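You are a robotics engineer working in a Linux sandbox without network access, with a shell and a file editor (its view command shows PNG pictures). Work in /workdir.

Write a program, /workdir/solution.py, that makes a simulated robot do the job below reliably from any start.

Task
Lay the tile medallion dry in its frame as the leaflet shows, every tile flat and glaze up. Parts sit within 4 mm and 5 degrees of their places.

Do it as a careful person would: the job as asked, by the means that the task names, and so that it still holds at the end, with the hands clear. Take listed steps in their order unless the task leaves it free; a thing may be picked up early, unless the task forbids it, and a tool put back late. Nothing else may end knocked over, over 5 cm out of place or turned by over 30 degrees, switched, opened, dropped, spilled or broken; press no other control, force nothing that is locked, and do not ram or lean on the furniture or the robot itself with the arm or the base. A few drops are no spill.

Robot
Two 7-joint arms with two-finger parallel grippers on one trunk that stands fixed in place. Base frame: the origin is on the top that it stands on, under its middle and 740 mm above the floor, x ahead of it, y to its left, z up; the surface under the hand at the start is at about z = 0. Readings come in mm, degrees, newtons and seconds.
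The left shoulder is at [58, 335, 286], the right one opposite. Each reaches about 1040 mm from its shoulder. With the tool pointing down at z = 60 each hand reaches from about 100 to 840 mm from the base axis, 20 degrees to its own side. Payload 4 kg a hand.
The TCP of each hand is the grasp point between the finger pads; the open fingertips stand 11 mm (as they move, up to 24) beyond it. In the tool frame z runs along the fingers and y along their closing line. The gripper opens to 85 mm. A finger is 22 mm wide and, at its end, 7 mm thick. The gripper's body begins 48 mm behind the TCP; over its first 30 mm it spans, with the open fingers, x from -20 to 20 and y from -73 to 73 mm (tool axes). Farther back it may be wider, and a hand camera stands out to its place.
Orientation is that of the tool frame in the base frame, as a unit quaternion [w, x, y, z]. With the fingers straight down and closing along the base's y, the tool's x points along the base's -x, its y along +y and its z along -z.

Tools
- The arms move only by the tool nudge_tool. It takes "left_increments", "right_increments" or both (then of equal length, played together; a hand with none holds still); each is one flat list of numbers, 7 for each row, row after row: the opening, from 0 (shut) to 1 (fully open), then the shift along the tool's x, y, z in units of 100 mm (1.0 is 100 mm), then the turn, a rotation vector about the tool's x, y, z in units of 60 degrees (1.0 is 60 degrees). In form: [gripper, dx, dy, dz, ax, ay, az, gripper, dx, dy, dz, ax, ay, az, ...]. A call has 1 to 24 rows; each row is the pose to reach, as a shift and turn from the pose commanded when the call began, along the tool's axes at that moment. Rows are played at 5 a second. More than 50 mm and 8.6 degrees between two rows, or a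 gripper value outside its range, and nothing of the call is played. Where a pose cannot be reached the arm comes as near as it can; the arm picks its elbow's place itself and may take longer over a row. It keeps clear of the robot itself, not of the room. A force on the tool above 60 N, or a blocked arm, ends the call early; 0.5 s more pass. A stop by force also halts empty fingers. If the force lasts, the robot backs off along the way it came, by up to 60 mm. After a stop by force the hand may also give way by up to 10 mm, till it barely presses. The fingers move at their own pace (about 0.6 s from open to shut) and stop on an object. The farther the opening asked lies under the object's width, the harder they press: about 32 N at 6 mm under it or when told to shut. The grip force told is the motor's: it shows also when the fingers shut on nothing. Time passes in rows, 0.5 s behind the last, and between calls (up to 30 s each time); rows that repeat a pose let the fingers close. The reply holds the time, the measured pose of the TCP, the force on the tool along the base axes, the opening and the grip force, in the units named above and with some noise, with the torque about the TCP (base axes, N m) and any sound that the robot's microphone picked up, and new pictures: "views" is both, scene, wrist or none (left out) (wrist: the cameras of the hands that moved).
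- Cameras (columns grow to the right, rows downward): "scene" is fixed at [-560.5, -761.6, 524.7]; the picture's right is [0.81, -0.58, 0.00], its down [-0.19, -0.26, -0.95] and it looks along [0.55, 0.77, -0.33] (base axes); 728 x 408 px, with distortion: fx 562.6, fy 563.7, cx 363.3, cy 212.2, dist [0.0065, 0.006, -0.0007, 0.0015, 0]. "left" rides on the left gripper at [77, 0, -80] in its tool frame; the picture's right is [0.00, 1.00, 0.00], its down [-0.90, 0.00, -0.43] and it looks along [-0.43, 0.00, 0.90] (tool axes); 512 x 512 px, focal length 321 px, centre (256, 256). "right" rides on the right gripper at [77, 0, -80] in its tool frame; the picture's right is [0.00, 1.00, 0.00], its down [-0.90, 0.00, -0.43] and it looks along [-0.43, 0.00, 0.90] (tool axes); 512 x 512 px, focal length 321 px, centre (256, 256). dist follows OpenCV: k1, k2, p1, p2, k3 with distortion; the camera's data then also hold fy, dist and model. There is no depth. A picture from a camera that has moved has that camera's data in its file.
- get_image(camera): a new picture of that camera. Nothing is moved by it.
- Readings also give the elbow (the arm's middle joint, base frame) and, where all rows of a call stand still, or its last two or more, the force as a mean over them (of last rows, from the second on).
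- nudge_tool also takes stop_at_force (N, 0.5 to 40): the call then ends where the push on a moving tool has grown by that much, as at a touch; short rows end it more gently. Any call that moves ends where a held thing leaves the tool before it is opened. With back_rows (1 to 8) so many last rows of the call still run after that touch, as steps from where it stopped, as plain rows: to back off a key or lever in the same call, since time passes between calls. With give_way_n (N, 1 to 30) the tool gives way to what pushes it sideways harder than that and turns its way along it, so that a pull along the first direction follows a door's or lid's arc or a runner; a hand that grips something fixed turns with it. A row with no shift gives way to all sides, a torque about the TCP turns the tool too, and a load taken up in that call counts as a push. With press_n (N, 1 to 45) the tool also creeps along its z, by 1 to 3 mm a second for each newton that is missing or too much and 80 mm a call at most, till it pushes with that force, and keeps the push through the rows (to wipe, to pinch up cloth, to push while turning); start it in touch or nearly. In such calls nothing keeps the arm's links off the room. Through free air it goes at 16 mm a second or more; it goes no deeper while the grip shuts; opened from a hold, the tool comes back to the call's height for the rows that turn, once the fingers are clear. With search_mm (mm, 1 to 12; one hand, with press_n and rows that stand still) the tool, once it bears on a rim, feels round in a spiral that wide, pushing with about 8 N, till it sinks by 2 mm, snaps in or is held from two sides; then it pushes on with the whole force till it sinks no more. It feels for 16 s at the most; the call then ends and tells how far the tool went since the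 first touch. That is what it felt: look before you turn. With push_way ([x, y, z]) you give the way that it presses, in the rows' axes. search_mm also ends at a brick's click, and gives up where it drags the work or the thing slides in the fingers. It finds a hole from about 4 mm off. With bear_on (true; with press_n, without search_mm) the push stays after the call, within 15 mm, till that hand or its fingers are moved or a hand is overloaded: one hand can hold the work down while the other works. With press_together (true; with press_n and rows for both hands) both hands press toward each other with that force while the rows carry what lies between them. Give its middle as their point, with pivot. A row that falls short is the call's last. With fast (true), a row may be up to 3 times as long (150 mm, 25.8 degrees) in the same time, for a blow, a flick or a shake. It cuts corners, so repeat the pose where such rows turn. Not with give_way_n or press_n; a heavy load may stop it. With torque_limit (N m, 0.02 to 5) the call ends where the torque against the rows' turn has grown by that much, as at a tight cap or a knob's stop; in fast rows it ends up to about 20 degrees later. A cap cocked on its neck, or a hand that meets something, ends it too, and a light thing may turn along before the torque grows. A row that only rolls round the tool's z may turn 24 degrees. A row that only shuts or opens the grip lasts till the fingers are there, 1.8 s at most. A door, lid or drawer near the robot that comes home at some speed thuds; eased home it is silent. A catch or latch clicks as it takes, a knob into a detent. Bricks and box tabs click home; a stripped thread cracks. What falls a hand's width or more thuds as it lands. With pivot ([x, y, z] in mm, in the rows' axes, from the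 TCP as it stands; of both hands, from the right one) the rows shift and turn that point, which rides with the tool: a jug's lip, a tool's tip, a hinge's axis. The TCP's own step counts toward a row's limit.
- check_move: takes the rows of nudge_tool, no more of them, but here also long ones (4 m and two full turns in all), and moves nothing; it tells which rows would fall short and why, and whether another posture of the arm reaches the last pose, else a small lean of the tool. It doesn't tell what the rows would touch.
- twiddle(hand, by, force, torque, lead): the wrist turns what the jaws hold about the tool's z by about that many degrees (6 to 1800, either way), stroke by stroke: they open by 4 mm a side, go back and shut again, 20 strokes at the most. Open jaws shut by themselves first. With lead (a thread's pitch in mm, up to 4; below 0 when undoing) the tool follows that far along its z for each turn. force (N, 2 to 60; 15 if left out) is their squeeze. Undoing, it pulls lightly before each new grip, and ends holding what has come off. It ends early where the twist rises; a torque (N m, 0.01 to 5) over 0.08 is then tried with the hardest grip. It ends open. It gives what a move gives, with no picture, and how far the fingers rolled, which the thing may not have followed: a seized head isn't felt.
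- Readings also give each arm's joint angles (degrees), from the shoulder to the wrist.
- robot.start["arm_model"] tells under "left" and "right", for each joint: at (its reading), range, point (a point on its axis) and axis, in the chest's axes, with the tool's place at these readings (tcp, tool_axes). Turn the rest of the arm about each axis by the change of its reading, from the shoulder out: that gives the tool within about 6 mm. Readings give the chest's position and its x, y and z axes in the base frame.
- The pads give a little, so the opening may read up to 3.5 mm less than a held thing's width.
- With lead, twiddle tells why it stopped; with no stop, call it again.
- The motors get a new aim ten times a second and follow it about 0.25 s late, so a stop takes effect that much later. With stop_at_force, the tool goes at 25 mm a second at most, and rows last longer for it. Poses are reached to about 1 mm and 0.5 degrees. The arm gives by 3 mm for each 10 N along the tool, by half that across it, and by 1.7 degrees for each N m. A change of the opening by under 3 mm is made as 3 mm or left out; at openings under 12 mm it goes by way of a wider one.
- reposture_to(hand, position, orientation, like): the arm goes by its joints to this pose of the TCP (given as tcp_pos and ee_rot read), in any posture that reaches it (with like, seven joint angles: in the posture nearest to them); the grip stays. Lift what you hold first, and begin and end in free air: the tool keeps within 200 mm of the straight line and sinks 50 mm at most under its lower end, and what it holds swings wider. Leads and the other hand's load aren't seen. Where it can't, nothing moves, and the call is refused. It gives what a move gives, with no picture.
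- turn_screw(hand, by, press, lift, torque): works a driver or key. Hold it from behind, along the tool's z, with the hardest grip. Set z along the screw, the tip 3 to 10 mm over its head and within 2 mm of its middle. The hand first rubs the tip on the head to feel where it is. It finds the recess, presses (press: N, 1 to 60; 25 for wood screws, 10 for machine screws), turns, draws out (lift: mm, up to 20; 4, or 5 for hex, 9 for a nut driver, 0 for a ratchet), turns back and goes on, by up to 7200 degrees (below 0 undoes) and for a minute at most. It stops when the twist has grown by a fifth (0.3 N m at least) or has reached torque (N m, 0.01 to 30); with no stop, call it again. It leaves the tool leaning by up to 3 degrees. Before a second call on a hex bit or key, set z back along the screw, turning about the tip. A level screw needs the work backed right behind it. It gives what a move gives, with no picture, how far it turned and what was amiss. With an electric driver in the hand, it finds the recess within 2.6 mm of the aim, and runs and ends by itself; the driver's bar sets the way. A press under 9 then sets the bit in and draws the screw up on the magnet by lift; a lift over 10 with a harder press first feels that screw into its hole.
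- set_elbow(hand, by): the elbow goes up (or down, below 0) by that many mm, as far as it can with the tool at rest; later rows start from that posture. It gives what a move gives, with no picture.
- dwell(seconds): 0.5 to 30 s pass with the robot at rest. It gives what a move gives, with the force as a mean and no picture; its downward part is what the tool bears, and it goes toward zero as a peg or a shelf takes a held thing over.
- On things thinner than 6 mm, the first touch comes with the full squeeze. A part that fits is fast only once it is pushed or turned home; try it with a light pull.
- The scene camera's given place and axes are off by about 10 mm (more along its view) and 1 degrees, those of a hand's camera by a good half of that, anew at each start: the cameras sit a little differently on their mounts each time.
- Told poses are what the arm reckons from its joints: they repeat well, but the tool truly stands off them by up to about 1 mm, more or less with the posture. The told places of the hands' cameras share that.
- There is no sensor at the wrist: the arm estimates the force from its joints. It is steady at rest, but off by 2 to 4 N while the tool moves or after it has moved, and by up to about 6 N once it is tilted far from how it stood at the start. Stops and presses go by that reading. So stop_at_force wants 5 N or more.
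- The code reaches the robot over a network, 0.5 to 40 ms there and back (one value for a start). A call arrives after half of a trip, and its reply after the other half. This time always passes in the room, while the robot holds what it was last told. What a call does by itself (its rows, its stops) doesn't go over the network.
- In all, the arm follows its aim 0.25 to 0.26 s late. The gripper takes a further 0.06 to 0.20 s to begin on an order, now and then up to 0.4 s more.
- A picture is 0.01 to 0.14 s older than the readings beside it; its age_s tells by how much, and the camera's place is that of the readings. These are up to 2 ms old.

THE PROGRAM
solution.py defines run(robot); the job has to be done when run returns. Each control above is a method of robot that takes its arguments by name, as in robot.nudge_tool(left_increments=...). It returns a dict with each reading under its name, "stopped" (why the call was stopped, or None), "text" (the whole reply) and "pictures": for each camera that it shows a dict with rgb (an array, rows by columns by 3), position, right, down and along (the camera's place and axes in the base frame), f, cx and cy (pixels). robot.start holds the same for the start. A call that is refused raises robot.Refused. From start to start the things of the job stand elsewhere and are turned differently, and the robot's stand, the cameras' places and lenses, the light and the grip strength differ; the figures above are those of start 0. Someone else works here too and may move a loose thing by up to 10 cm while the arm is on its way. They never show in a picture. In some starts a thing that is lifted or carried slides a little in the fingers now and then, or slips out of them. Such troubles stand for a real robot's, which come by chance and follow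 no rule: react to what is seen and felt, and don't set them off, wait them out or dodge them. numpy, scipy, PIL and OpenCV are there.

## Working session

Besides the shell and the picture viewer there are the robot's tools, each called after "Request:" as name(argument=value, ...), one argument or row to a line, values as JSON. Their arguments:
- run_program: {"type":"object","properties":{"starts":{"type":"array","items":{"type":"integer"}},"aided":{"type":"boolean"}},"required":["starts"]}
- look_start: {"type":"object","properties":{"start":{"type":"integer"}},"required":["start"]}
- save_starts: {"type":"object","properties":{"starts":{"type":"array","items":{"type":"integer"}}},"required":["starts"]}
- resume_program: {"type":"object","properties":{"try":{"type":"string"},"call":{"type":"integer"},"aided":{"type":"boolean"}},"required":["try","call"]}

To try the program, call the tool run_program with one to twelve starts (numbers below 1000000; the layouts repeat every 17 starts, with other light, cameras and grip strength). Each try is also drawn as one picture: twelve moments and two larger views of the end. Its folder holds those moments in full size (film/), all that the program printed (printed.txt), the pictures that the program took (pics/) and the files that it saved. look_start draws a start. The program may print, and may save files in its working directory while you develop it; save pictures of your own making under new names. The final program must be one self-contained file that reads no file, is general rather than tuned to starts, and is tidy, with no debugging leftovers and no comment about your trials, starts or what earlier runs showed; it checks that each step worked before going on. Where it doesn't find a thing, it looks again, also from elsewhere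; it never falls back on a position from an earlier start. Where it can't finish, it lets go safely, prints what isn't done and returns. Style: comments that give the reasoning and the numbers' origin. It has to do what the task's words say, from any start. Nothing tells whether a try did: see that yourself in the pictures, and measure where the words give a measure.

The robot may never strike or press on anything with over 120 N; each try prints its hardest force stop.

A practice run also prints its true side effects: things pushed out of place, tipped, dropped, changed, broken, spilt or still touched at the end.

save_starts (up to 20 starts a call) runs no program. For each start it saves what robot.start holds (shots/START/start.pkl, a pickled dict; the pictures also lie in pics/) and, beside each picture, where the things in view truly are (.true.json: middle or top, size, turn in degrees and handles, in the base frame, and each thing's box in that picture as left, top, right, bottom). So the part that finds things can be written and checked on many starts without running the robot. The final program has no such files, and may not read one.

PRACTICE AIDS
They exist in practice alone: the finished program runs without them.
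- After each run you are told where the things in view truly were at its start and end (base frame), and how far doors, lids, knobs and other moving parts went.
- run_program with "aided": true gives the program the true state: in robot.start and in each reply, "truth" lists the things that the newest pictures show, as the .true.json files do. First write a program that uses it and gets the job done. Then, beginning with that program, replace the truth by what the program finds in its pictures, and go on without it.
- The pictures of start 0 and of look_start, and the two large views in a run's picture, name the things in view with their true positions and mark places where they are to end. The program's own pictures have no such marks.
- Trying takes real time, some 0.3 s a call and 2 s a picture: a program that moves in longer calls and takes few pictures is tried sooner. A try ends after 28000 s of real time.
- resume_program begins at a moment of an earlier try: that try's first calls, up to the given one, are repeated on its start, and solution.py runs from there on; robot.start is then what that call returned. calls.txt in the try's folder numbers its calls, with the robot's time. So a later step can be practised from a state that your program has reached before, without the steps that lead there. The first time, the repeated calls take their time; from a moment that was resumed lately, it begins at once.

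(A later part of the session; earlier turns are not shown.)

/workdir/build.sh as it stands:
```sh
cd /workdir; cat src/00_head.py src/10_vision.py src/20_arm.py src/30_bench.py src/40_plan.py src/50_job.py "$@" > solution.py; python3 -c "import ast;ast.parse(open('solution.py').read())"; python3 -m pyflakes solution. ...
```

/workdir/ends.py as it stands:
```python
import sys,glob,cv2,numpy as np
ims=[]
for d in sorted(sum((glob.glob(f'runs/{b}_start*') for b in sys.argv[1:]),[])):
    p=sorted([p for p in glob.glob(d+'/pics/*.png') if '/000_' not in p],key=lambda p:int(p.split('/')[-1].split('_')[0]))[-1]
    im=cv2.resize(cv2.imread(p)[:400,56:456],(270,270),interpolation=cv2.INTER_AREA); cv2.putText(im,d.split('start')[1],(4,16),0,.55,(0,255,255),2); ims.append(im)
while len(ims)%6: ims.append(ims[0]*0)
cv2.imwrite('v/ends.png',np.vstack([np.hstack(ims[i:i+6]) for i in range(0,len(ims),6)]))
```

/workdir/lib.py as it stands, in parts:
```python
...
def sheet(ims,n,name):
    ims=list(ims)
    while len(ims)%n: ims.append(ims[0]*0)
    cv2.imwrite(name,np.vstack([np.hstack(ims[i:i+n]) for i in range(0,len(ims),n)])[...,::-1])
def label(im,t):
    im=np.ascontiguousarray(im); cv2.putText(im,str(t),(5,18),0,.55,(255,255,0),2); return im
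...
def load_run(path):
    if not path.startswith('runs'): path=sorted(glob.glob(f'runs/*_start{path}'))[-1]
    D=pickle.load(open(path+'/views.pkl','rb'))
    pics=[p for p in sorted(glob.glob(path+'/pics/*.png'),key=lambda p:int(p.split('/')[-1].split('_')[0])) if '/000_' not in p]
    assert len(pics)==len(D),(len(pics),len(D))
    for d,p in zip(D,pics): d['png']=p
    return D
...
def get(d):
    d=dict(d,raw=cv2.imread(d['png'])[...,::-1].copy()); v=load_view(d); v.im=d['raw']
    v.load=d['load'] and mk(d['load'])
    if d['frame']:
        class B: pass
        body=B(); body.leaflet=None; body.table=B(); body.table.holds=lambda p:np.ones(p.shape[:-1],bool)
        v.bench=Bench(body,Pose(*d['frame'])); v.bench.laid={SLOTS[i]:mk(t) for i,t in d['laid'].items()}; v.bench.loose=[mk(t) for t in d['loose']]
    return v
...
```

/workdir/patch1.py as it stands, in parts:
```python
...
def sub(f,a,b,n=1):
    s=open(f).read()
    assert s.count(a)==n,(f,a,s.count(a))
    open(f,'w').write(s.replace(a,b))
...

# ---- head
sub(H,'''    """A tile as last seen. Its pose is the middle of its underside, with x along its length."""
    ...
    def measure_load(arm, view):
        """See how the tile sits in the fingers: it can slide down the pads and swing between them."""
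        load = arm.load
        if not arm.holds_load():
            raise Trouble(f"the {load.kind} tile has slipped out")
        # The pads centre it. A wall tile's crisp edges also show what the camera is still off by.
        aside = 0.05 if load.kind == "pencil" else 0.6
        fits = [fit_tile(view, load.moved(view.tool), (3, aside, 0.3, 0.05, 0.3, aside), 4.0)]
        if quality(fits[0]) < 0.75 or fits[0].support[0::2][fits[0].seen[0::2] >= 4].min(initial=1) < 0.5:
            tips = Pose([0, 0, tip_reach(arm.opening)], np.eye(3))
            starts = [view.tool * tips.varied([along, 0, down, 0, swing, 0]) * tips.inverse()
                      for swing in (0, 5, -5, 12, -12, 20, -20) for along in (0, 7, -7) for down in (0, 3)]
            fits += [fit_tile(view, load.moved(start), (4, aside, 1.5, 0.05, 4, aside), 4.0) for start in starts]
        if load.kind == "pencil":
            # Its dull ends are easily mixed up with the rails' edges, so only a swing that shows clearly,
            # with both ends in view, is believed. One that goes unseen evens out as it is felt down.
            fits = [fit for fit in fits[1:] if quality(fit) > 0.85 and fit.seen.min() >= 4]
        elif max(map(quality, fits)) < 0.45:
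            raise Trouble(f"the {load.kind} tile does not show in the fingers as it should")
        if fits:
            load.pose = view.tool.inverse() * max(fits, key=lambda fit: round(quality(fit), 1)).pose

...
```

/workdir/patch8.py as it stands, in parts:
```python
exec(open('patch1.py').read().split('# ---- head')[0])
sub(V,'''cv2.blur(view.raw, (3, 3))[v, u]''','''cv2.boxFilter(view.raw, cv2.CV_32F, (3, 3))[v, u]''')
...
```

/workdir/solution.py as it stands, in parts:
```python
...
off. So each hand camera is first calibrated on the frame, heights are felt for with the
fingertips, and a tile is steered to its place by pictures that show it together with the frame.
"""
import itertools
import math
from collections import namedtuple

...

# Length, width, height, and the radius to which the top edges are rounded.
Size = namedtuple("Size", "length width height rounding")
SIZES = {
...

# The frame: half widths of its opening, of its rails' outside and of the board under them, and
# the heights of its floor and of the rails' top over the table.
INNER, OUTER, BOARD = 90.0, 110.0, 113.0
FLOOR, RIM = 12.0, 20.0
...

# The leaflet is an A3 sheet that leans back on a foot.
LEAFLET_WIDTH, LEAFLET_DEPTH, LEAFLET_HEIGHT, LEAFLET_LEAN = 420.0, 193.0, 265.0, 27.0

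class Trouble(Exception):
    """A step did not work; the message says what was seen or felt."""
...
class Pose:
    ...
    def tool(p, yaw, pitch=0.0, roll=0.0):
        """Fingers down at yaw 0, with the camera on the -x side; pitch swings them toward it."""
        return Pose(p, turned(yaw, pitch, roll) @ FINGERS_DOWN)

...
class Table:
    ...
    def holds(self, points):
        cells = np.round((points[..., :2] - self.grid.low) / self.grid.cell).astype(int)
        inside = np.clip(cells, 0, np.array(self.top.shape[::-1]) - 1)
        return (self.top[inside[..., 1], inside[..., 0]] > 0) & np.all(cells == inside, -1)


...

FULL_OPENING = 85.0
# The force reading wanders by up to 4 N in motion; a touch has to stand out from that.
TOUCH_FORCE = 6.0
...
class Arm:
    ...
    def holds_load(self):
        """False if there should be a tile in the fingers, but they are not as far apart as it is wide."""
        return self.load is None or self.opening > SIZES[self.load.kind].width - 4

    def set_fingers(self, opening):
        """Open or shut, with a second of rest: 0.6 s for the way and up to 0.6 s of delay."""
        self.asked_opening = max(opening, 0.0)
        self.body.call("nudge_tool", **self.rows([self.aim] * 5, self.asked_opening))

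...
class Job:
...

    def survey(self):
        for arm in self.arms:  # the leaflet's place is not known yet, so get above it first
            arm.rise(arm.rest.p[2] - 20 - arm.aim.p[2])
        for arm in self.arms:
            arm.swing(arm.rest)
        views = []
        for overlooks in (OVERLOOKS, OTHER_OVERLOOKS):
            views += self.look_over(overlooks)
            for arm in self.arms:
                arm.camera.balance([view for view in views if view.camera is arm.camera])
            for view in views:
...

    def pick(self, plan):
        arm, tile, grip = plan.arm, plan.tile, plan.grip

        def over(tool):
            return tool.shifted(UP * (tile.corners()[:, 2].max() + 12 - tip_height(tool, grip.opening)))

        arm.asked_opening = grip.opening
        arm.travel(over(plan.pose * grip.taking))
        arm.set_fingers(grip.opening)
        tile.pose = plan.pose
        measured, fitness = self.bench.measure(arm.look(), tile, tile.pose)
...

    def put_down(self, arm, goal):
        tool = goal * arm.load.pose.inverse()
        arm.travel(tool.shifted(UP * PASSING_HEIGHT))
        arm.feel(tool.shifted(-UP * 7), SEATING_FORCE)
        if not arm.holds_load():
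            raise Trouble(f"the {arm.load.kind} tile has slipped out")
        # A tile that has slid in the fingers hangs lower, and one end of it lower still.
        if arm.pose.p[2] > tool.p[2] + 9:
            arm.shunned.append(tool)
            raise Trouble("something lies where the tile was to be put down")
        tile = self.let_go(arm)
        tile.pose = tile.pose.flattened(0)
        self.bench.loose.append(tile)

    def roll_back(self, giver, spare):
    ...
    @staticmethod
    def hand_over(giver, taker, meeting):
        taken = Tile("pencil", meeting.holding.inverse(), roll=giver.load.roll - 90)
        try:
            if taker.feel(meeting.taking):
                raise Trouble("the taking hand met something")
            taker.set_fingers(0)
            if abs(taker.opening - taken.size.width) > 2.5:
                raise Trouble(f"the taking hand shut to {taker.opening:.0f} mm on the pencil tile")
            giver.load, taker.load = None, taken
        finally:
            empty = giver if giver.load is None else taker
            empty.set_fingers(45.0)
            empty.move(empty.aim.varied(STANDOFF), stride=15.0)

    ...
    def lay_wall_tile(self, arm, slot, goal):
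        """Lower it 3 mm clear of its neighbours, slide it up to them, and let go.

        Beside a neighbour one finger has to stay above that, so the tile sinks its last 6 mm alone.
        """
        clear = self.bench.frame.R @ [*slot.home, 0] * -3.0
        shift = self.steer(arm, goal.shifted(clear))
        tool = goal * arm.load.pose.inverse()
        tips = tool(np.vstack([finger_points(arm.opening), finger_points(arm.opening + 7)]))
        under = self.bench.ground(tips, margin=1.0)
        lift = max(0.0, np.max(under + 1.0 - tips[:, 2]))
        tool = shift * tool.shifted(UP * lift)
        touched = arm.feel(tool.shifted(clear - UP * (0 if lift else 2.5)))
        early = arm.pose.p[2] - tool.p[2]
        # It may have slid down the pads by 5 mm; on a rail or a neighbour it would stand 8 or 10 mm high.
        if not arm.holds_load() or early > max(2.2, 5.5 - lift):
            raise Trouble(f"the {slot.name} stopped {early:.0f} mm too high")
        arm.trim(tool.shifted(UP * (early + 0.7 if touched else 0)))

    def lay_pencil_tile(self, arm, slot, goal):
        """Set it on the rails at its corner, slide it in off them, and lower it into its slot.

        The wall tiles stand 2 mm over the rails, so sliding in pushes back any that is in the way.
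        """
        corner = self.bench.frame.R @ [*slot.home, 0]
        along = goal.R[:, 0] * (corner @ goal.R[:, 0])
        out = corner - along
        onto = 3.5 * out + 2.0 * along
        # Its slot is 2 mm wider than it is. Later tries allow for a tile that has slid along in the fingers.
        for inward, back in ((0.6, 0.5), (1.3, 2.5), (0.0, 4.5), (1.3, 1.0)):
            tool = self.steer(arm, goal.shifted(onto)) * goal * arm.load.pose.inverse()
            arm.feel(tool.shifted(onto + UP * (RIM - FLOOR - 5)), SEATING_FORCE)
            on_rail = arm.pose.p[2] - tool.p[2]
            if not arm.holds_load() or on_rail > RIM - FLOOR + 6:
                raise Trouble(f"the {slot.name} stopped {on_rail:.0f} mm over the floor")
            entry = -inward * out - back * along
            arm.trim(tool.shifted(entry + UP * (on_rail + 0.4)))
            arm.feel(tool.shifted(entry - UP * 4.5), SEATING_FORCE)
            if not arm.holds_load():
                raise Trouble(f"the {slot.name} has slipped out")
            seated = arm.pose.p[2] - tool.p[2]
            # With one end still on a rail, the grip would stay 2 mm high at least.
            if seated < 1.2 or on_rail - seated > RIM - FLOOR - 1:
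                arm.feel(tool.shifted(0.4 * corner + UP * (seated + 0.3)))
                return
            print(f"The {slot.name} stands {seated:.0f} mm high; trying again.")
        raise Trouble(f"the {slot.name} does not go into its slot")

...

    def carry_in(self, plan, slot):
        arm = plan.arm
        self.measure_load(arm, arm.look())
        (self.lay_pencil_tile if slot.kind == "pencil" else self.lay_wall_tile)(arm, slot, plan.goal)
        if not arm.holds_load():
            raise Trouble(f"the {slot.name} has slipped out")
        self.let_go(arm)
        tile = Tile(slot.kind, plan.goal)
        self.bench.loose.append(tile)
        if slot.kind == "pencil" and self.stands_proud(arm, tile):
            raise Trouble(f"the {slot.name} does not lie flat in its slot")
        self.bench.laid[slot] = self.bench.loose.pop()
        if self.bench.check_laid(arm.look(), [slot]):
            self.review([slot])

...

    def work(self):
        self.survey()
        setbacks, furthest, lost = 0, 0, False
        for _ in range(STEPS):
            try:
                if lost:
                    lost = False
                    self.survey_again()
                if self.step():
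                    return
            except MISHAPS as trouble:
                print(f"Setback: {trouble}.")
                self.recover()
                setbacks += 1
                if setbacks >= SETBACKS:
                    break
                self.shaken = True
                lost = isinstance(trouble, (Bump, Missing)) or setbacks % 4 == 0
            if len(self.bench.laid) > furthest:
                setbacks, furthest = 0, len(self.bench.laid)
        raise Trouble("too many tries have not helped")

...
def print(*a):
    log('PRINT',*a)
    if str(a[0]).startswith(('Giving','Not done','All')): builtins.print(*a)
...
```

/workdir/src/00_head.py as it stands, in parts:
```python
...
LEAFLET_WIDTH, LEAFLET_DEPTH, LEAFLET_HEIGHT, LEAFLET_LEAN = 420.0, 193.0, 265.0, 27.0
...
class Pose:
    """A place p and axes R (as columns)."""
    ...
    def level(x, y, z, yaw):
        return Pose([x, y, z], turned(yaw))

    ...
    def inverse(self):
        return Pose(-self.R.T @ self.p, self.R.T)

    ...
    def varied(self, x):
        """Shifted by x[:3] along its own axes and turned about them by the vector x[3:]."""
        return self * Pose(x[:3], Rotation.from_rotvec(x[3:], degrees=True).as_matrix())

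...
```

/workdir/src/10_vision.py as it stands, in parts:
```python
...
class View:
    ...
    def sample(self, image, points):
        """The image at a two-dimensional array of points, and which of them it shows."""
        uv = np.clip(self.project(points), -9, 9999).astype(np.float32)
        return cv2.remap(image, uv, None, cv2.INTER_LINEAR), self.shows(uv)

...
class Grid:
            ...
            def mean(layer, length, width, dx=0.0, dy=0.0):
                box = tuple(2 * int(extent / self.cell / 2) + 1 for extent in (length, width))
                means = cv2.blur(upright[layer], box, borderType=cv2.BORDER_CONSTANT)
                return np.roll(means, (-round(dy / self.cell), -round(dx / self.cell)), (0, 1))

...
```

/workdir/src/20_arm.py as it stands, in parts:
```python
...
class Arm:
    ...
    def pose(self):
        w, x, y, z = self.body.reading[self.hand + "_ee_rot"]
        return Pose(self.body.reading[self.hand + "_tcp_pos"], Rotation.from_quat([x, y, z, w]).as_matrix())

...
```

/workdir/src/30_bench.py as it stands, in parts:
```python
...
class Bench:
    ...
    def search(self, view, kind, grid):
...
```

View /workdir/v/ends.png

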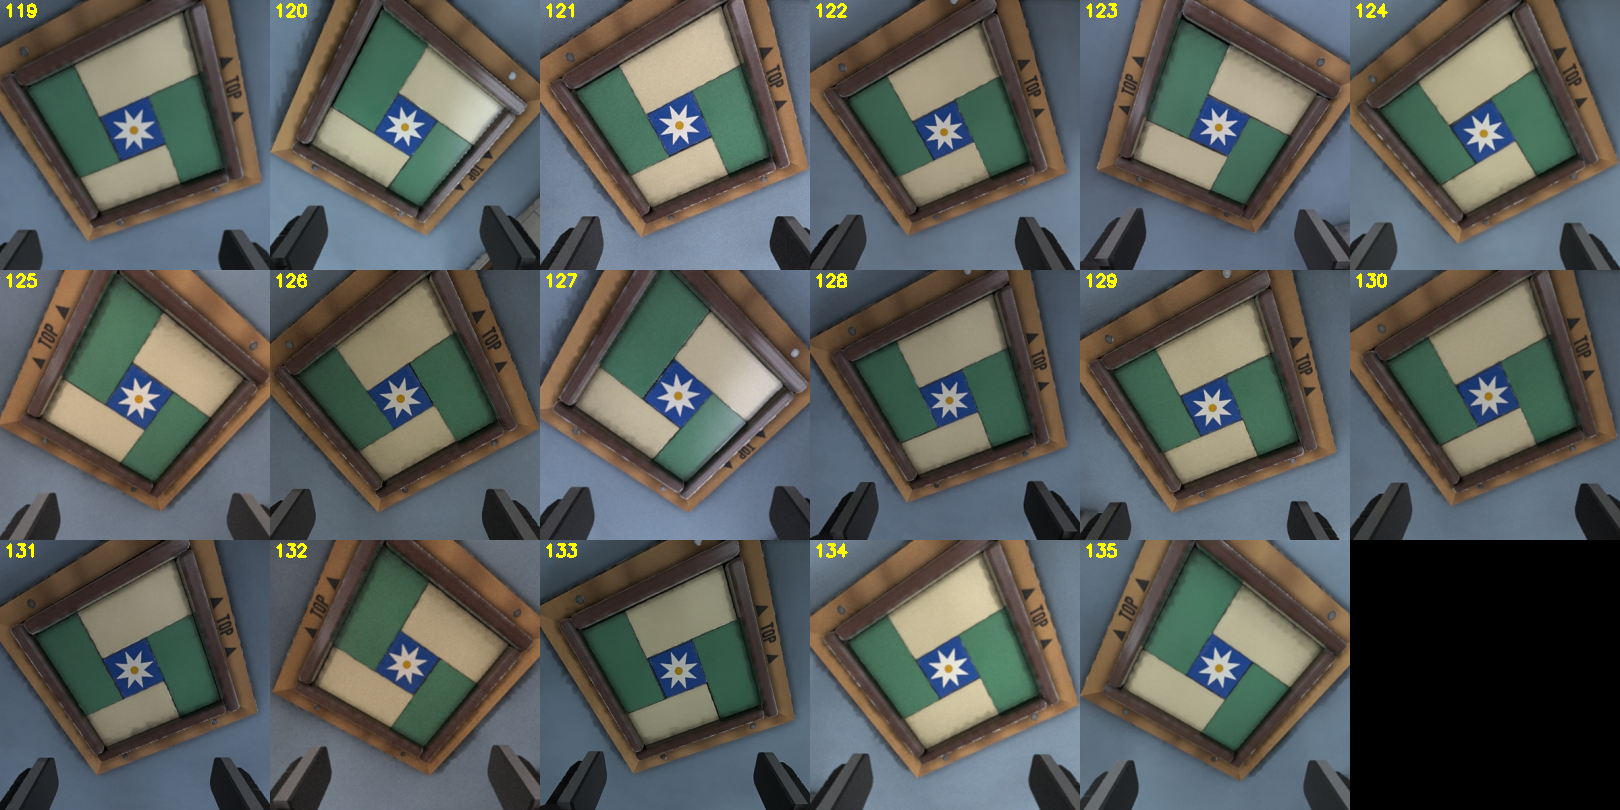

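View /workdir/runs/020_start131/film.png

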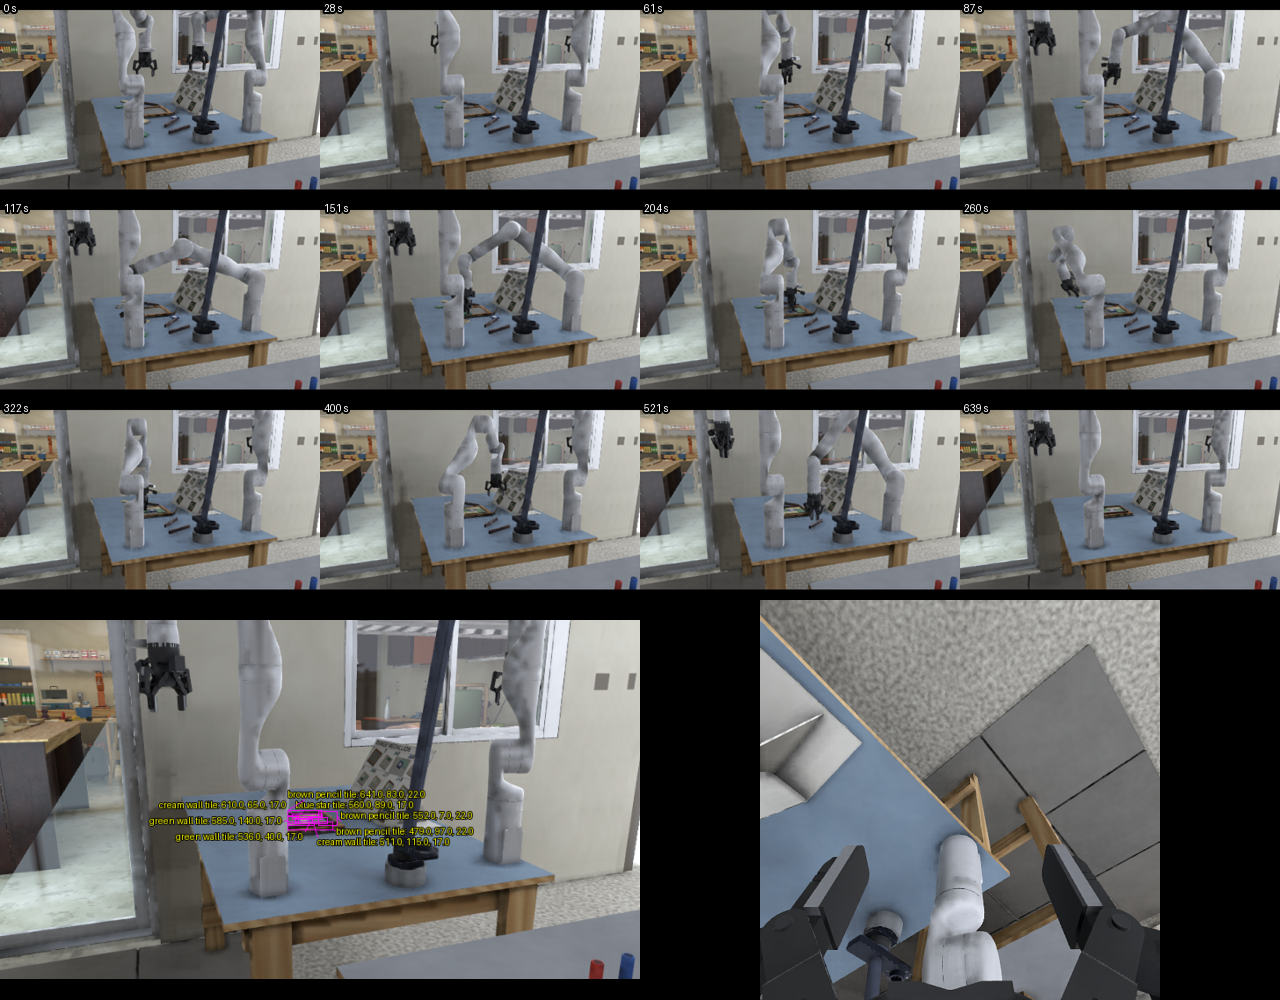

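```bash
cd /workdir && cat > t_sheet.py <<'EOF'
exec(open('/workdir/lib.py').read())
import re
ims=[]
for path in sorted(glob.glob('runs/01[89]_*')+glob.glob('runs/020_*')):
    m=re.search(r'leaflet \[([^\]]*)\]',open(path+'/out.txt').read()); x,y,yaw=map(float,m.group(1).split())
    sh=Pose.level(x,y,0,yaw).varied([0,0,0,0,-LEAFLET_LEAN,0])
    Y,Z=np.meshgrid(np.linspace(-215,215,860),np.linspace(300,0,600)); P=sh(np.dstack([0*Y,Y,Z]))
    D=load_run(path); best=np.zeros(Y.shape); out=np.zeros(Y.shape+(3,))
    for d in D:
        cam=Pose(*d['told']); 
        q=(P[::60,::60]-cam.p)@cam.R
        if sh.inverse()(cam.p)[0]<20 or (np.abs(q[...,:2])<0.8*q[...,2:]).all(-1).mean()<0.15: continue
        e=next(x for x in D[::-1] if x['hand']==d['hand']); v=get(dict(d,error=e['error'],table=e['table'],cal=True))
        rgb,shown=v.sample(v.rgb,P); ray=v.pose.p-P[300,430]; w=shown*shown.mean()*(ray@sh.R[:,0])/np.linalg.norm(ray)**2.5
        out[w>best]=rgb[w>best]; best=np.maximum(best,w)
    ims.append(label(cv2.resize(np.clip(out*1.25,0,255).astype(np.uint8),(400,280),interpolation=cv2.INTER_AREA),path[-3:]))
sheet(ims,4,'v/a.png')
EOF
python3 t_sheet.py
```

```text
(no output)
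```

View /workdir/v/a.png

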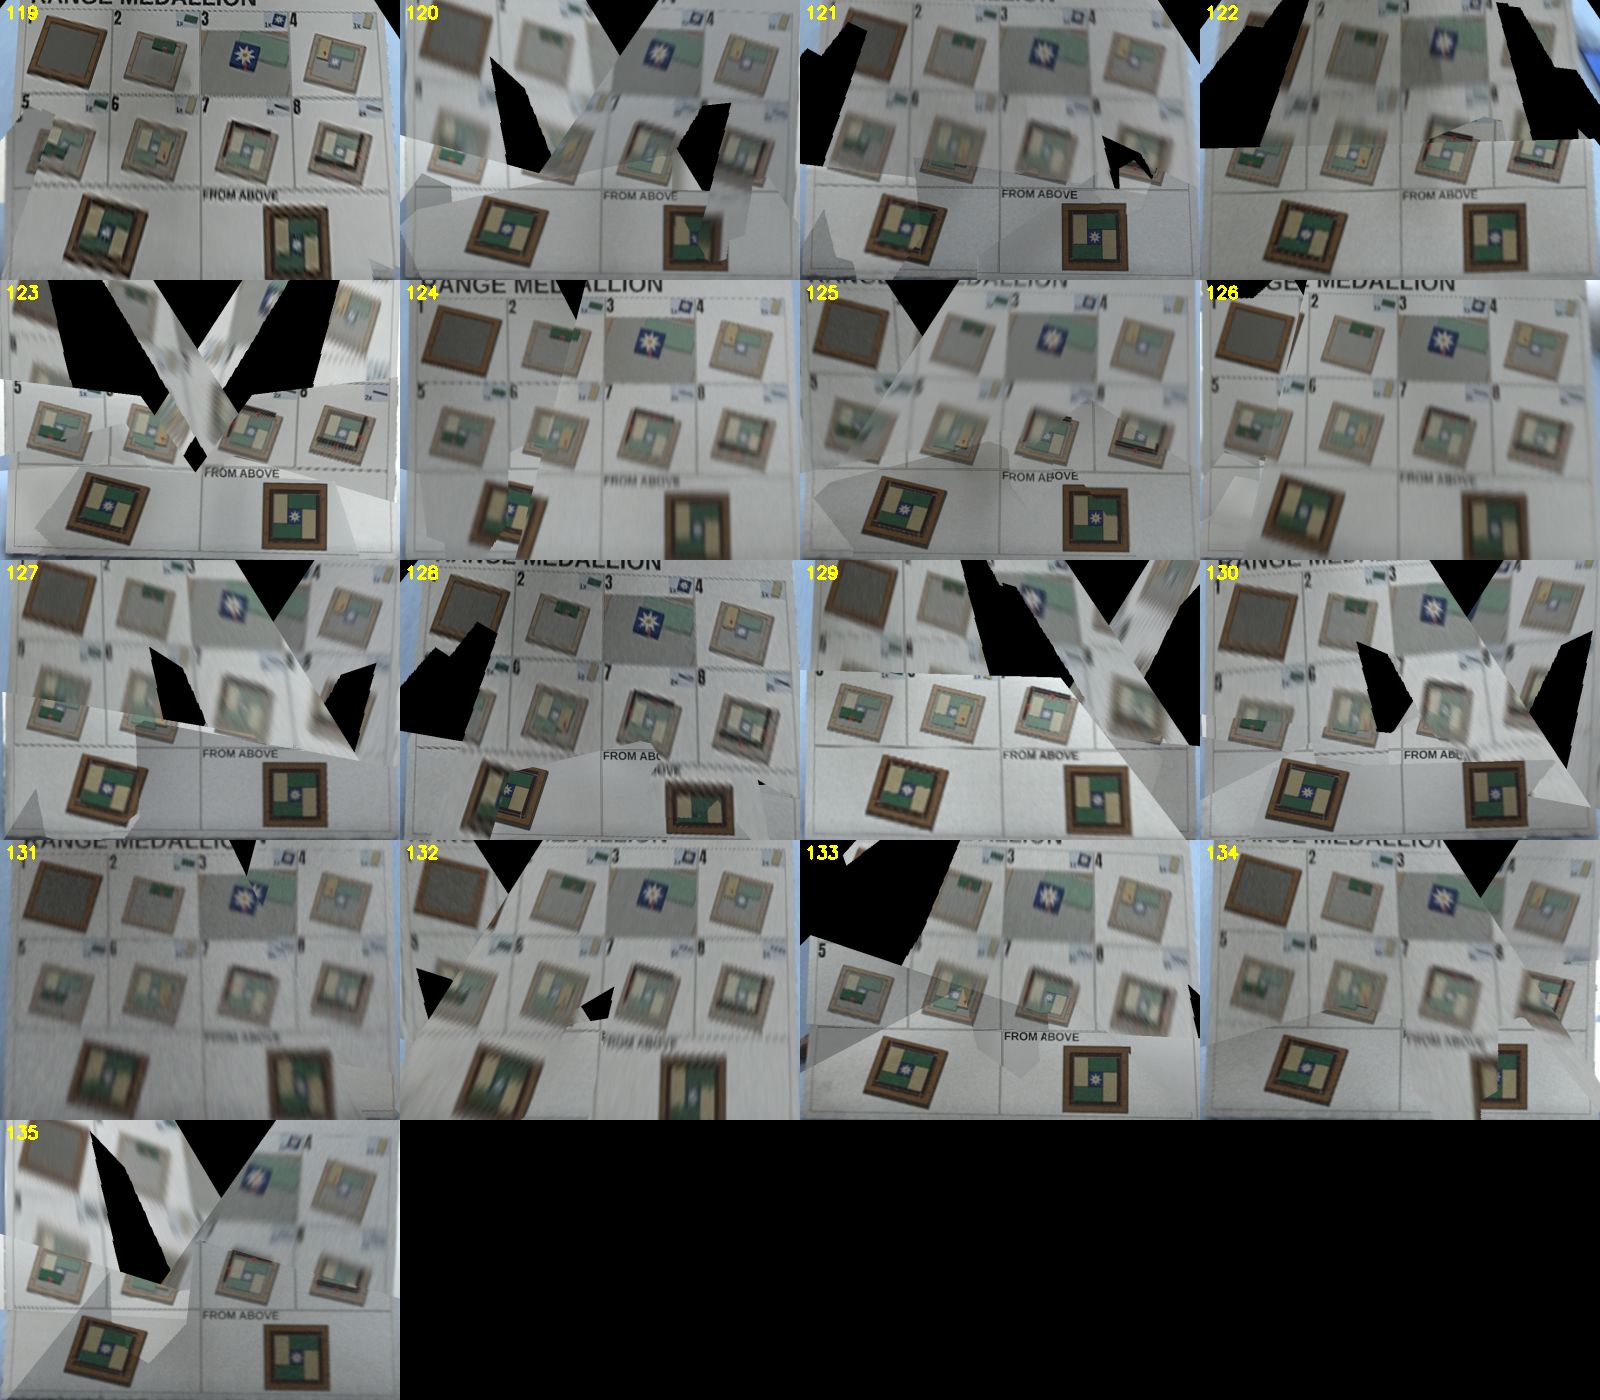

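```bash
cd /workdir && cat > patch9.py <<'EOF'
exec(open('patch1.py').read().split('# ---- head')[0])
sub(H,'''fingertips, and a tile is steered to its place by pictures that show it together with the frame.
"""''','''fingertips, and a tile is steered to its place by pictures that show it together with the frame.

Each tile is looked at closely before it is taken, watched in the fingers, and measured once it is
laid. One that has slipped, rolled or been moved is found again and brought in anew.
"""''')
sub(H,'''# Length, width, height, and the radius to which the top edges are rounded.
''','''# Length, width, height, and the radius to which the top edges are rounded, as measured on the kit:
# a wall tile is one or two 50 mm modules less a 1 mm joint.
''')
sub(H,'''# The frame: half widths of its opening, of its rails' outside and of the board under them, and
# the heights of its floor and of the rails' top over the table.
''','''# The frame, likewise: half widths of its opening, of its rails' outside and of the board under
# them, and the heights of its floor and of the rails' top over the table.
''')
sub(H,'''# The leaflet is an A3 sheet that leans back on a foot.
''','''# The leaflet is an A3 sheet, 420 by 297 mm, that leans back on a foot.
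''')
sub(A,'''FULL_OPENING = 85.0
''','''FULL_OPENING = 85.0  # from the gripper's data, like the fingers' sizes
''')
sub(A,'''    def set_fingers(self, opening):
''','''    def check_load(self):
        if not self.holds_load():
            raise Trouble(f"the {self.load.kind} tile has slipped out")

    def set_fingers(self, opening):
''')
sub(J,'''        if not arm.holds_load():
            raise Trouble(f"the {load.kind} tile has slipped out")
''','''        arm.check_load()
''')
sub(J,'''        if not arm.holds_load():
            raise Trouble(f"the {arm.load.kind} tile has slipped out")
''','''        arm.check_load()
''')
sub(J,'''        early = arm.pose.p[2] - tool.p[2]
''','''        arm.check_load()
        early = arm.pose.p[2] - tool.p[2]
''')
sub(J,'''if not arm.holds_load() or early >''','''if early >''')
sub(J,'''            on_rail = arm.pose.p[2] - tool.p[2]
            if not arm.holds_load() or on_rail''','''            arm.check_load()
            on_rail = arm.pose.p[2] - tool.p[2]
            if on_rail''')
sub(J,'''            if not arm.holds_load():
                raise Trouble(f"the {slot.name} has slipped out")
''','''            arm.check_load()
''')
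sub(J,'''        if not arm.holds_load():
            raise Trouble(f"the {slot.name} has slipped out")
''','''        arm.check_load()
''')
sub(J,'''        self.bench.loose.append(tile)
        if slot.kind == "pencil" and''','''        self.bench.loose.append(tile)  # till it is known to lie flat
        if slot.kind == "pencil" and''')
sub(J,'''    def pick(self, plan):
''','''    def pick(self, plan):
        """Take a tile and lift it, after a last look from just above it."""
''')
sub(J,'''    def put_down(self, arm, goal):
''','''    def put_down(self, arm, goal):
        """Set the held tile on the table at goal."""
''')
sub(J,'''    def hand_over(giver, taker, meeting):
''','''    def hand_over(giver, taker, meeting):
        """Whichever hand ends up empty backs away; the giver lets go only once the taker holds."""
''')
sub(J,'''    def carry_in(self, plan, slot):
''','''    def carry_in(self, plan, slot):
        """Lay the held tile in its slot, and make sure that it lies there."""
''')
sub(J,'''    def survey(self):
''','''    def survey(self):
        """Find the table, the frame, the leaflet and the tiles, and calibrate both cameras."""
''')
sub(J,'''    def work(self):
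''','''    def work(self):
        """Go on till the job is done, or till setbacks follow each other with no new tile laid."""
''')
EOF
python3 patch9.py && sh build.sh && awk 'length>120' solution.py; python3 - <<'EOF'
import ast,re,collections
s=open('/workdir/solution.py').read(); t=ast.parse(s)
names=collections.Counter(re.findall(r'[A-Za-z_]\w*',re.sub(r'""".*?"""|#[^\n]*','',s,flags=re.S)))
print('used once:',[n.name for n in ast.walk(t) if isinstance(n,(ast.FunctionDef,ast.ClassDef)) and names[n.name]<2],
 [n.id for n in ast.walk(t) if isinstance(n,ast.Name) and isinstance(n.ctx,ast.Store) and names[n.id]<2],
 [n.attr for n in ast.walk(t) if isinstance(n,ast.Attribute) and isinstance(n.ctx,ast.Store) and names[n.attr]<2])
print([l.strip() for l in s.splitlines() if re.search(r'trial|earlier run|practice|debug|truth|\bopen\(|start \d|TODO',l)])
print([l.strip()[:90] for l in s.splitlines() if 'print(' in l])
EOF
python3 -c "import sys; sys.path.insert(0,'/workdir'); import solution"; rm -rf __pycache__; wc -l solution.py; cp solution.py old/final_a.py
```

```text
2110 solution.py
used once: ['run', '__mul__', '__call__'] [] []
[]
['def footprint(self, margin, step):', 'return plan_distance(tile.pose(tile.footprint(-2, 8)), self.frame, 2 * OUTER, 2 * OUTER).m', 'local = tile.footprint(margin, 3)', 'laid = [np.vstack([tile.pose(tile.footprint(2, 200) + UP * z) for z in (0, tile.size.heigh', 'points = tile.pose(tile.footprint(-2, 6))', 'points = np.vstack([points, (tool * grip.holding.inverse())(tile.footprint(0, 12) + UP * 5', 'points = place_all(poses, tile.footprint(0, 25) + UP * 5)', '& self.body.table.holds(place_all(poses, tile.footprint(50, 300))).all(1))', 'if (self.bench.slides(tile, goal) and self.body.table.holds(goal(tile.footprint(0, 300))).', 'and self.body.clearance(goal(tile.footprint(0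, 25))).min() > 0', 'print("One view is left out:", trouble)', 'under = self.bench.ground(goal(arm.load.footprint(4, 5))).max()', 'print(f"The {slot.name} stands {seated:.0f} mm high; trying again.")', 'print(f"While freeing the {arm.hand} hand: {trouble}.")', 'print(f"The {slot.name} does not show flat in its place.")', 'print(f"Setback: {trouble}.")', 'print(f"Giving up: {trouble}.")', 'print(f"While clearing the hands: {trouble}.")', 'print("Not done:", ", ".join(slot.name for slot in job.undone()))', 'print("All nine tiles lie in their places.")']
2110 solution.py
```

Request:
run_program(
  starts=[2001,2002,2003,2004,2005,2006],
)

```text
start 2001: the program ran to its end; ended at 651 s after 490 calls; force stops 0; side effects: none; picture: runs/021_start2001/film.png
truly, at the start (base frame, mm): blue star tile middle [399.0, -13.0, 5.0], turned -96.0 degrees; green wall tile middle [790.0, 258.0, 5.0], turned 95.0 degrees; brown pencil tile middle [533.0, -80.0, 10.0], turned -33.0 degrees; cream wall tile middle [366.0, 210.0, 5.0], turned 134.0 degrees; brown pencil tile middle [779.0, 34.0, 10.0], turned 35.0 degrees; green wall tile middle [172.0, 286.0, 5.0], turned 60.0 degrees; brown pencil tile middle [293.0, 51.0, 10.0], turned -48.0 degrees; cream wall tile middle [942.0, 189.0, 5.0], turned -141.0 degrees; brown pencil tile middle [164.0, 52.0, 10.0], turned -67.0 degrees; leaflet middle [595.0, -250.0, 133.0], turned -178.0 degrees
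truly, at the end (base frame, mm): blue star tile middle [560.0, 90.0, 17.0], turned -180.0 degrees; green wall tile middle [585.0, 139.0, 17.0], turned -180.0 degrees; brown pencil tile middle [552.0, 7.0, 22.0], turned 0.0 degrees; cream wall tile middle [610.0, 65.0, 17.0], turned 90.0 degrees; brown pencil tile middle [478.0, 97.0, 22.0], turned 90.0 degrees; green wall tile middle [536.0, 41.0, 17.0], turned -180.0 degrees; brown pencil tile middle [643.0, 82.0, 22.0], turned -90.0 degrees; cream wall tile middle [510.0, 115.0, 17.0], turned -90.0 degrees; brown pencil tile middle [567.0, 172.0, 22.0], turned 0.0 degrees
Setback: the right arm was stopped (stopped in row 3 (right hand): the held thing left the tool; the commanded pose is now the measured one).
Setback: the left arm fell 8 mm and 1 degrees short.
While freeing the left hand: the left arm fell 8 mm and 0 degrees short.
While freeing the left hand: the left arm fell 8 mm and 1 degrees short.
While freeing the left hand: the left arm fell 8 mm and 1 degrees short.
Setback: the left arm was stopped (stopped in row 3 (left hand): the held thing left the tool; the commanded pose is now the measured one).
All nine tiles lie in their places.

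start 2002: the program ran to its end; ended at 503 s after 393 calls; force stops 0; side effects: none; picture: runs/021_start2002/film.png
truly, at the start (base frame, mm): blue star tile middle [393.0, -209.0, 5.0], turned -59.0 degrees; green wall tile middle [257.0, 144.0, 5.0], turned -43.0 degrees; brown pencil tile middle [311.0, 429.0, 10.0], turned 51.0 degrees; cream wall tile middle [116.0, -188.0, 5.0], turned -96.0 degrees; brown pencil tile middle [460.0, 90.0, 10.0], turned -87.0 degrees; green wall tile middle [308.0, -323.0, 5.0], turned -15.0 degrees; brown pencil tile middle [188.0, -255.0, 10.0], turned -87.0 degrees; cream wall tile middle [266.0, 268.0, 5.0], turned -38.0 degrees; brown pencil tile middle [348.0, -489.0, 10.0], turned 141.0 degrees; leaflet middle [629.0, -94.0, 133.0], turned -92.0 degrees
truly, at the end (base frame, mm): blue star tile middle [310.0, -40.0, 17.0], turned 90.0 degrees; green wall tile middle [260.0, -15.0, 17.0], turned 90.0 degrees; brown pencil tile middle [303.0, -122.0, 22.0], turned 0.0 degrees; cream wall tile middle [285.0, -89.0, 17.0], turned 0.0 degrees; brown pencil tile middle [392.0, -48.0, 22.0], turned -90.0 degrees; green wall tile middle [359.0, -65.0, 17.0], turned -90.0 degrees; brown pencil tile middle [318.0, 43.0, 22.0], turned 0.0 degrees; cream wall tile middle [335.0, 10.0, 17.0], turned 180.0 degrees; brown pencil tile middle [228.0, -32.0, 22.0], turned -90.0 degrees
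Setback: the star tile is no longer where it was seen.
All nine tiles lie in their places.

start 2003: the program ran to its end; ended at 571 s after 435 calls; force stops 0; side effects: none; picture: runs/021_start2003/film.png
truly, at the start (base frame, mm): blue star tile middle [369.0, -26.0, 5.0], turned -176.0 degrees; green wall tile middle [145.0, 418.0, 5.0], turned -2.0 degrees; brown pencil tile middle [309.0, 488.0, 10.0], turned 155.0 degrees; cream wall tile middle [99.0, 168.0, 5.0], turned 40.0 degrees; brown pencil tile middle [470.0, 585.0, 10.0], turned 6.0 degrees; green wall tile middle [301.0, 61.0, 5.0], turned -165.0 degrees; brown pencil tile middle [207.0, -260.0, 10.0], turned 154.0 degrees; cream wall tile middle [190.0, 590.0, 5.0], turned 11.0 degrees; brown pencil tile middle [175.0, -70.0, 10.0], turned -135.0 degrees; leaflet middle [603.0, 294.0, 133.0], turned -83.0 degrees
truly, at the end (base frame, mm): blue star tile middle [311.0, 261.0, 17.0], turned 180.0 degrees; green wall tile middle [261.0, 285.0, 17.0], turned -90.0 degrees; brown pencil tile middle [304.0, 178.0, 22.0], turned -180.0 degrees; cream wall tile middle [335.0, 310.0, 17.0], turned 0.0 degrees; brown pencil tile middle [393.0, 253.0, 22.0], turned 90.0 degrees; green wall tile middle [361.0, 236.0, 17.0], turned -90.0 degrees; brown pencil tile middle [228.0, 267.0, 22.0], turned -90.0 degrees; cream wall tile middle [286.0, 211.0, 17.0], turned 0.0 degrees; brown pencil tile middle [318.0, 342.0, 22.0], turned 0.0 degrees
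All nine tiles lie in their places.

start 2004: the program ran to its end; ended at 586 s after 478 calls; force stops 0; side effects: none; picture: runs/021_start2004/film.png
truly, at the start (base frame, mm): blue star tile middle [271.0, -324.0, 5.0], turned 123.0 degrees; brown pencil tile middle [335.0, 350.0, 10.0], turned 155.0 degrees; cream wall tile middle [156.0, -31.0, 5.0], turned 176.0 degrees; green wall tile middle [268.0, -124.0, 5.0], turned -95.0 degrees; brown pencil tile middle [412.0, -173.0, 10.0], turned 8.0 degrees; cream wall tile middle [394.0, 496.0, 5.0], turned 100.0 degrees; brown pencil tile middle [200.0, -235.0, 10.0], turned 16.0 degrees; leaflet middle [660.0, 96.0, 133.0], turned -91.0 degrees
truly, at the end (base frame, mm): blue star tile middle [311.0, 111.0, 17.0], turned 90.0 degrees; green wall tile middle [360.0, 85.0, 17.0], turned -90.0 degrees; brown pencil tile middle [228.0, 117.0, 22.0], turned 90.0 degrees; cream wall tile middle [285.0, 61.0, 17.0], turned 180.0 degrees; brown pencil tile middle [302.0, 28.0, 22.0], turned 0.0 degrees; green wall tile middle [261.0, 135.0, 17.0], turned -90.0 degrees; brown pencil tile middle [392.0, 103.0, 22.0], turned -90.0 degrees; cream wall tile middle [335.0, 160.0, 17.0], turned 0.0 degrees; brown pencil tile middle [317.0, 192.0, 22.0], turned 0.0 degrees
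Setback: the cream tile is no longer where it was seen.
Setback: the left arm was stopped (stopped in row 4 (left hand): the held thing left the tool; the commanded pose is now the measured one).
Setback: the left arm was stopped (stopped in row 4 (left hand): the held thing left the tool; the commanded pose is now the measured one).
All nine tiles lie in their places.

start 2005: the program ran to its end; ended at 527 s after 392 calls; force stops 0; side effects: none; picture: runs/021_start2005/film.png
truly, at the start (base frame, mm): blue star tile middle [370.0, -231.0, 5.0], turned 73.0 degrees; green wall tile middle [294.0, 172.0, 5.0], turned 140.0 degrees; brown pencil tile middle [314.0, 310.0, 10.0], turned -143.0 degrees; brown pencil tile middle [247.0, 450.0, 10.0], turned 173.0 degrees; green wall tile middle [510.0, -297.0, 5.0], turned -88.0 degrees; brown pencil tile middle [242.0, -363.0, 10.0], turned -41.0 degrees; brown pencil tile middle [239.0, -492.0, 10.0], turned 27.0 degrees; leaflet middle [602.0, 17.0, 133.0], turned -83.0 degrees
truly, at the end (base frame, mm): blue star tile middle [310.0, -40.0, 17.0], turned 180.0 degrees; green wall tile middle [360.0, -65.0, 17.0], turned 90.0 degrees; brown pencil tile middle [392.0, -48.0, 22.0], turned -90.0 degrees; cream wall tile middle [285.0, -90.0, 17.0], turned 180.0 degrees; brown pencil tile middle [229.0, -32.0, 22.0], turned 90.0 degrees; green wall tile middle [260.0, -16.0, 17.0], turned -90.0 degrees; brown pencil tile middle [318.0, 42.0, 22.0], turned 0.0 degrees; cream wall tile middle [335.0, 9.0, 17.0], turned 180.0 degrees; brown pencil tile middle [303.0, -122.0, 22.0], turned 0.0 degrees
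All nine tiles lie in their places.

start 2006: the program ran to its end; ended at 731 s after 548 calls; force stops 0; side effects: none; picture: runs/021_start2006/film.png
truly, at the start (base frame, mm): blue star tile middle [311.0, -186.0, 5.0], turned 105.0 degrees; green wall tile middle [191.0, 485.0, 5.0], turned 28.0 degrees; brown pencil tile middle [457.0, 373.0, 10.0], turned -67.0 degrees; cream wall tile middle [372.0, 90.0, 5.0], turned -131.0 degrees; brown pencil tile middle [165.0, 645.0, 10.0], turned -162.0 degrees; green wall tile middle [214.0, 34.0, 5.0], turned -10.0 degrees; brown pencil tile middle [363.0, -27.0, 10.0], turned -178.0 degrees; cream wall tile middle [416.0, 578.0, 5.0], turned 20.0 degrees; brown pencil tile middle [97.0, -135.0, 10.0], turned -132.0 degrees; leaflet middle [666.0, 228.0, 133.0], turned -90.0 degrees
truly, at the end (base frame, mm): blue star tile middle [311.0, 260.0, 17.0], turned 90.0 degrees; green wall tile middle [261.0, 284.0, 17.0], turned 90.0 degrees; brown pencil tile middle [318.0, 341.0, 22.0], turned 0.0 degrees; cream wall tile middle [335.0, 309.0, 17.0], turned 180.0 degrees; brown pencil tile middle [302.0, 177.0, 22.0], turned -180.0 degrees; green wall tile middle [360.0, 235.0, 17.0], turned 90.0 degrees; brown pencil tile middle [393.0, 252.0, 22.0], turned -90.0 degrees; cream wall tile middle [286.0, 210.0, 17.0], turned 0.0 degrees; brown pencil tile middle [229.0, 268.0, 22.0], turned -90.0 degrees
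Setback: the right arm was stopped (stopped in row 3 (right hand): the held thing left the tool; the commanded pose is now the measured one).
Setback: the left arm has no way to [310. 260.  71.].
Setback: the cream tile is no longer where it was seen.
Setback: the left arm was stopped (stopped in row 6 (left hand): the held thing left the tool; the commanded pose is now the measured one).
All nine tiles lie in their places.
```

```bash
cd /workdir && cat > pr.sh <<'EOF'
b=$(ls -d runs/0* | tail -1 | cut -d/ -f2 | cut -d_ -f1)
for d in runs/${b}_*; do echo "== $d"; grep -v "All nine" $d/printed.txt | sed 's/; the commanded.*//; s/the [a-z]* arm was stopped (stopped in//' | cut -c1-120 | head -12; done; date
EOF
sh pr.sh
```

```text
== runs/021_start2001
Setback:  row 3 (right hand): the held thing left the tool
Setback: the left arm fell 8 mm and 1 degrees short.
While freeing the left hand: the left arm fell 8 mm and 0 degrees short.
While freeing the left hand: the left arm fell 8 mm and 1 degrees short.
While freeing the left hand: the left arm fell 8 mm and 1 degrees short.
Setback:  row 3 (left hand): the held thing left the tool
== runs/021_start2002
Setback: the star tile is no longer where it was seen.
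== runs/021_start2003
== runs/021_start2004
Setback: the cream tile is no longer where it was seen.
Setback:  row 4 (left hand): the held thing left the tool
Setback:  row 4 (left hand): the held thing left the tool
== runs/021_start2005
== runs/021_start2006
Setback:  row 3 (right hand): the held thing left the tool
Setback: the left arm has no way to [310. 260.  71.].
Setback: the cream tile is no longer where it was seen.
Setback:  row 6 (left hand): the held thing left the tool
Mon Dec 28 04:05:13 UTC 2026
```

```bash
cd /workdir && ls && python3 ends.py 021 && sh pr.sh
```

```text
base_lib.py
build.sh
cal0.py
col.py
ends.py
ex1.py
ex2.py
ex3.py
ex4.py
lg.sh
lg2.sh
lib.py
mont.py
mont2.py
old
patch1.py
patch2.py
patch3.py
patch4.py
patch5.py
patch6.py
patch7.py
patch8.py
patch9.py
pics
pr.sh
runs
shots
show.py
solution.py
src
start0
sum.sh
t1.py
t2.py
t3.py
t5.py
t6.py
t_along.py
t_find.py
t_laid.py
t_leaf.py
t_load.py
t_mem.py
t_plan.py
t_route.py
t_sheet.py
t_slide.py
t_survey.py
t_tilt.py
v
== runs/021_start2001
Setback:  row 3 (right hand): the held thing left the tool
Setback: the left arm fell 8 mm and 1 degrees short.
While freeing the left hand: the left arm fell 8 mm and 0 degrees short.
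While freeing the left hand: the left arm fell 8 mm and 1 degrees short.
While freeing the left hand: the left arm fell 8 mm and 1 degrees short.
Setback:  row 3 (left hand): the held thing left the tool
== runs/021_start2002
Setback: the star tile is no longer where it was seen.
== runs/021_start2003
== runs/021_start2004
Setback: the cream tile is no longer where it was seen.
Setback:  row 4 (left hand): the held thing left the tool
Setback:  row 4 (left hand): the held thing left the tool
== runs/021_start2005
== runs/021_start2006
Setback:  row 3 (right hand): the held thing left the tool
Setback: the left arm has no way to [310. 260.  71.].
Setback: the cream tile is no longer where it was seen.
Setback:  row 6 (left hand): the held thing left the tool
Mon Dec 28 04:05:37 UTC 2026
```

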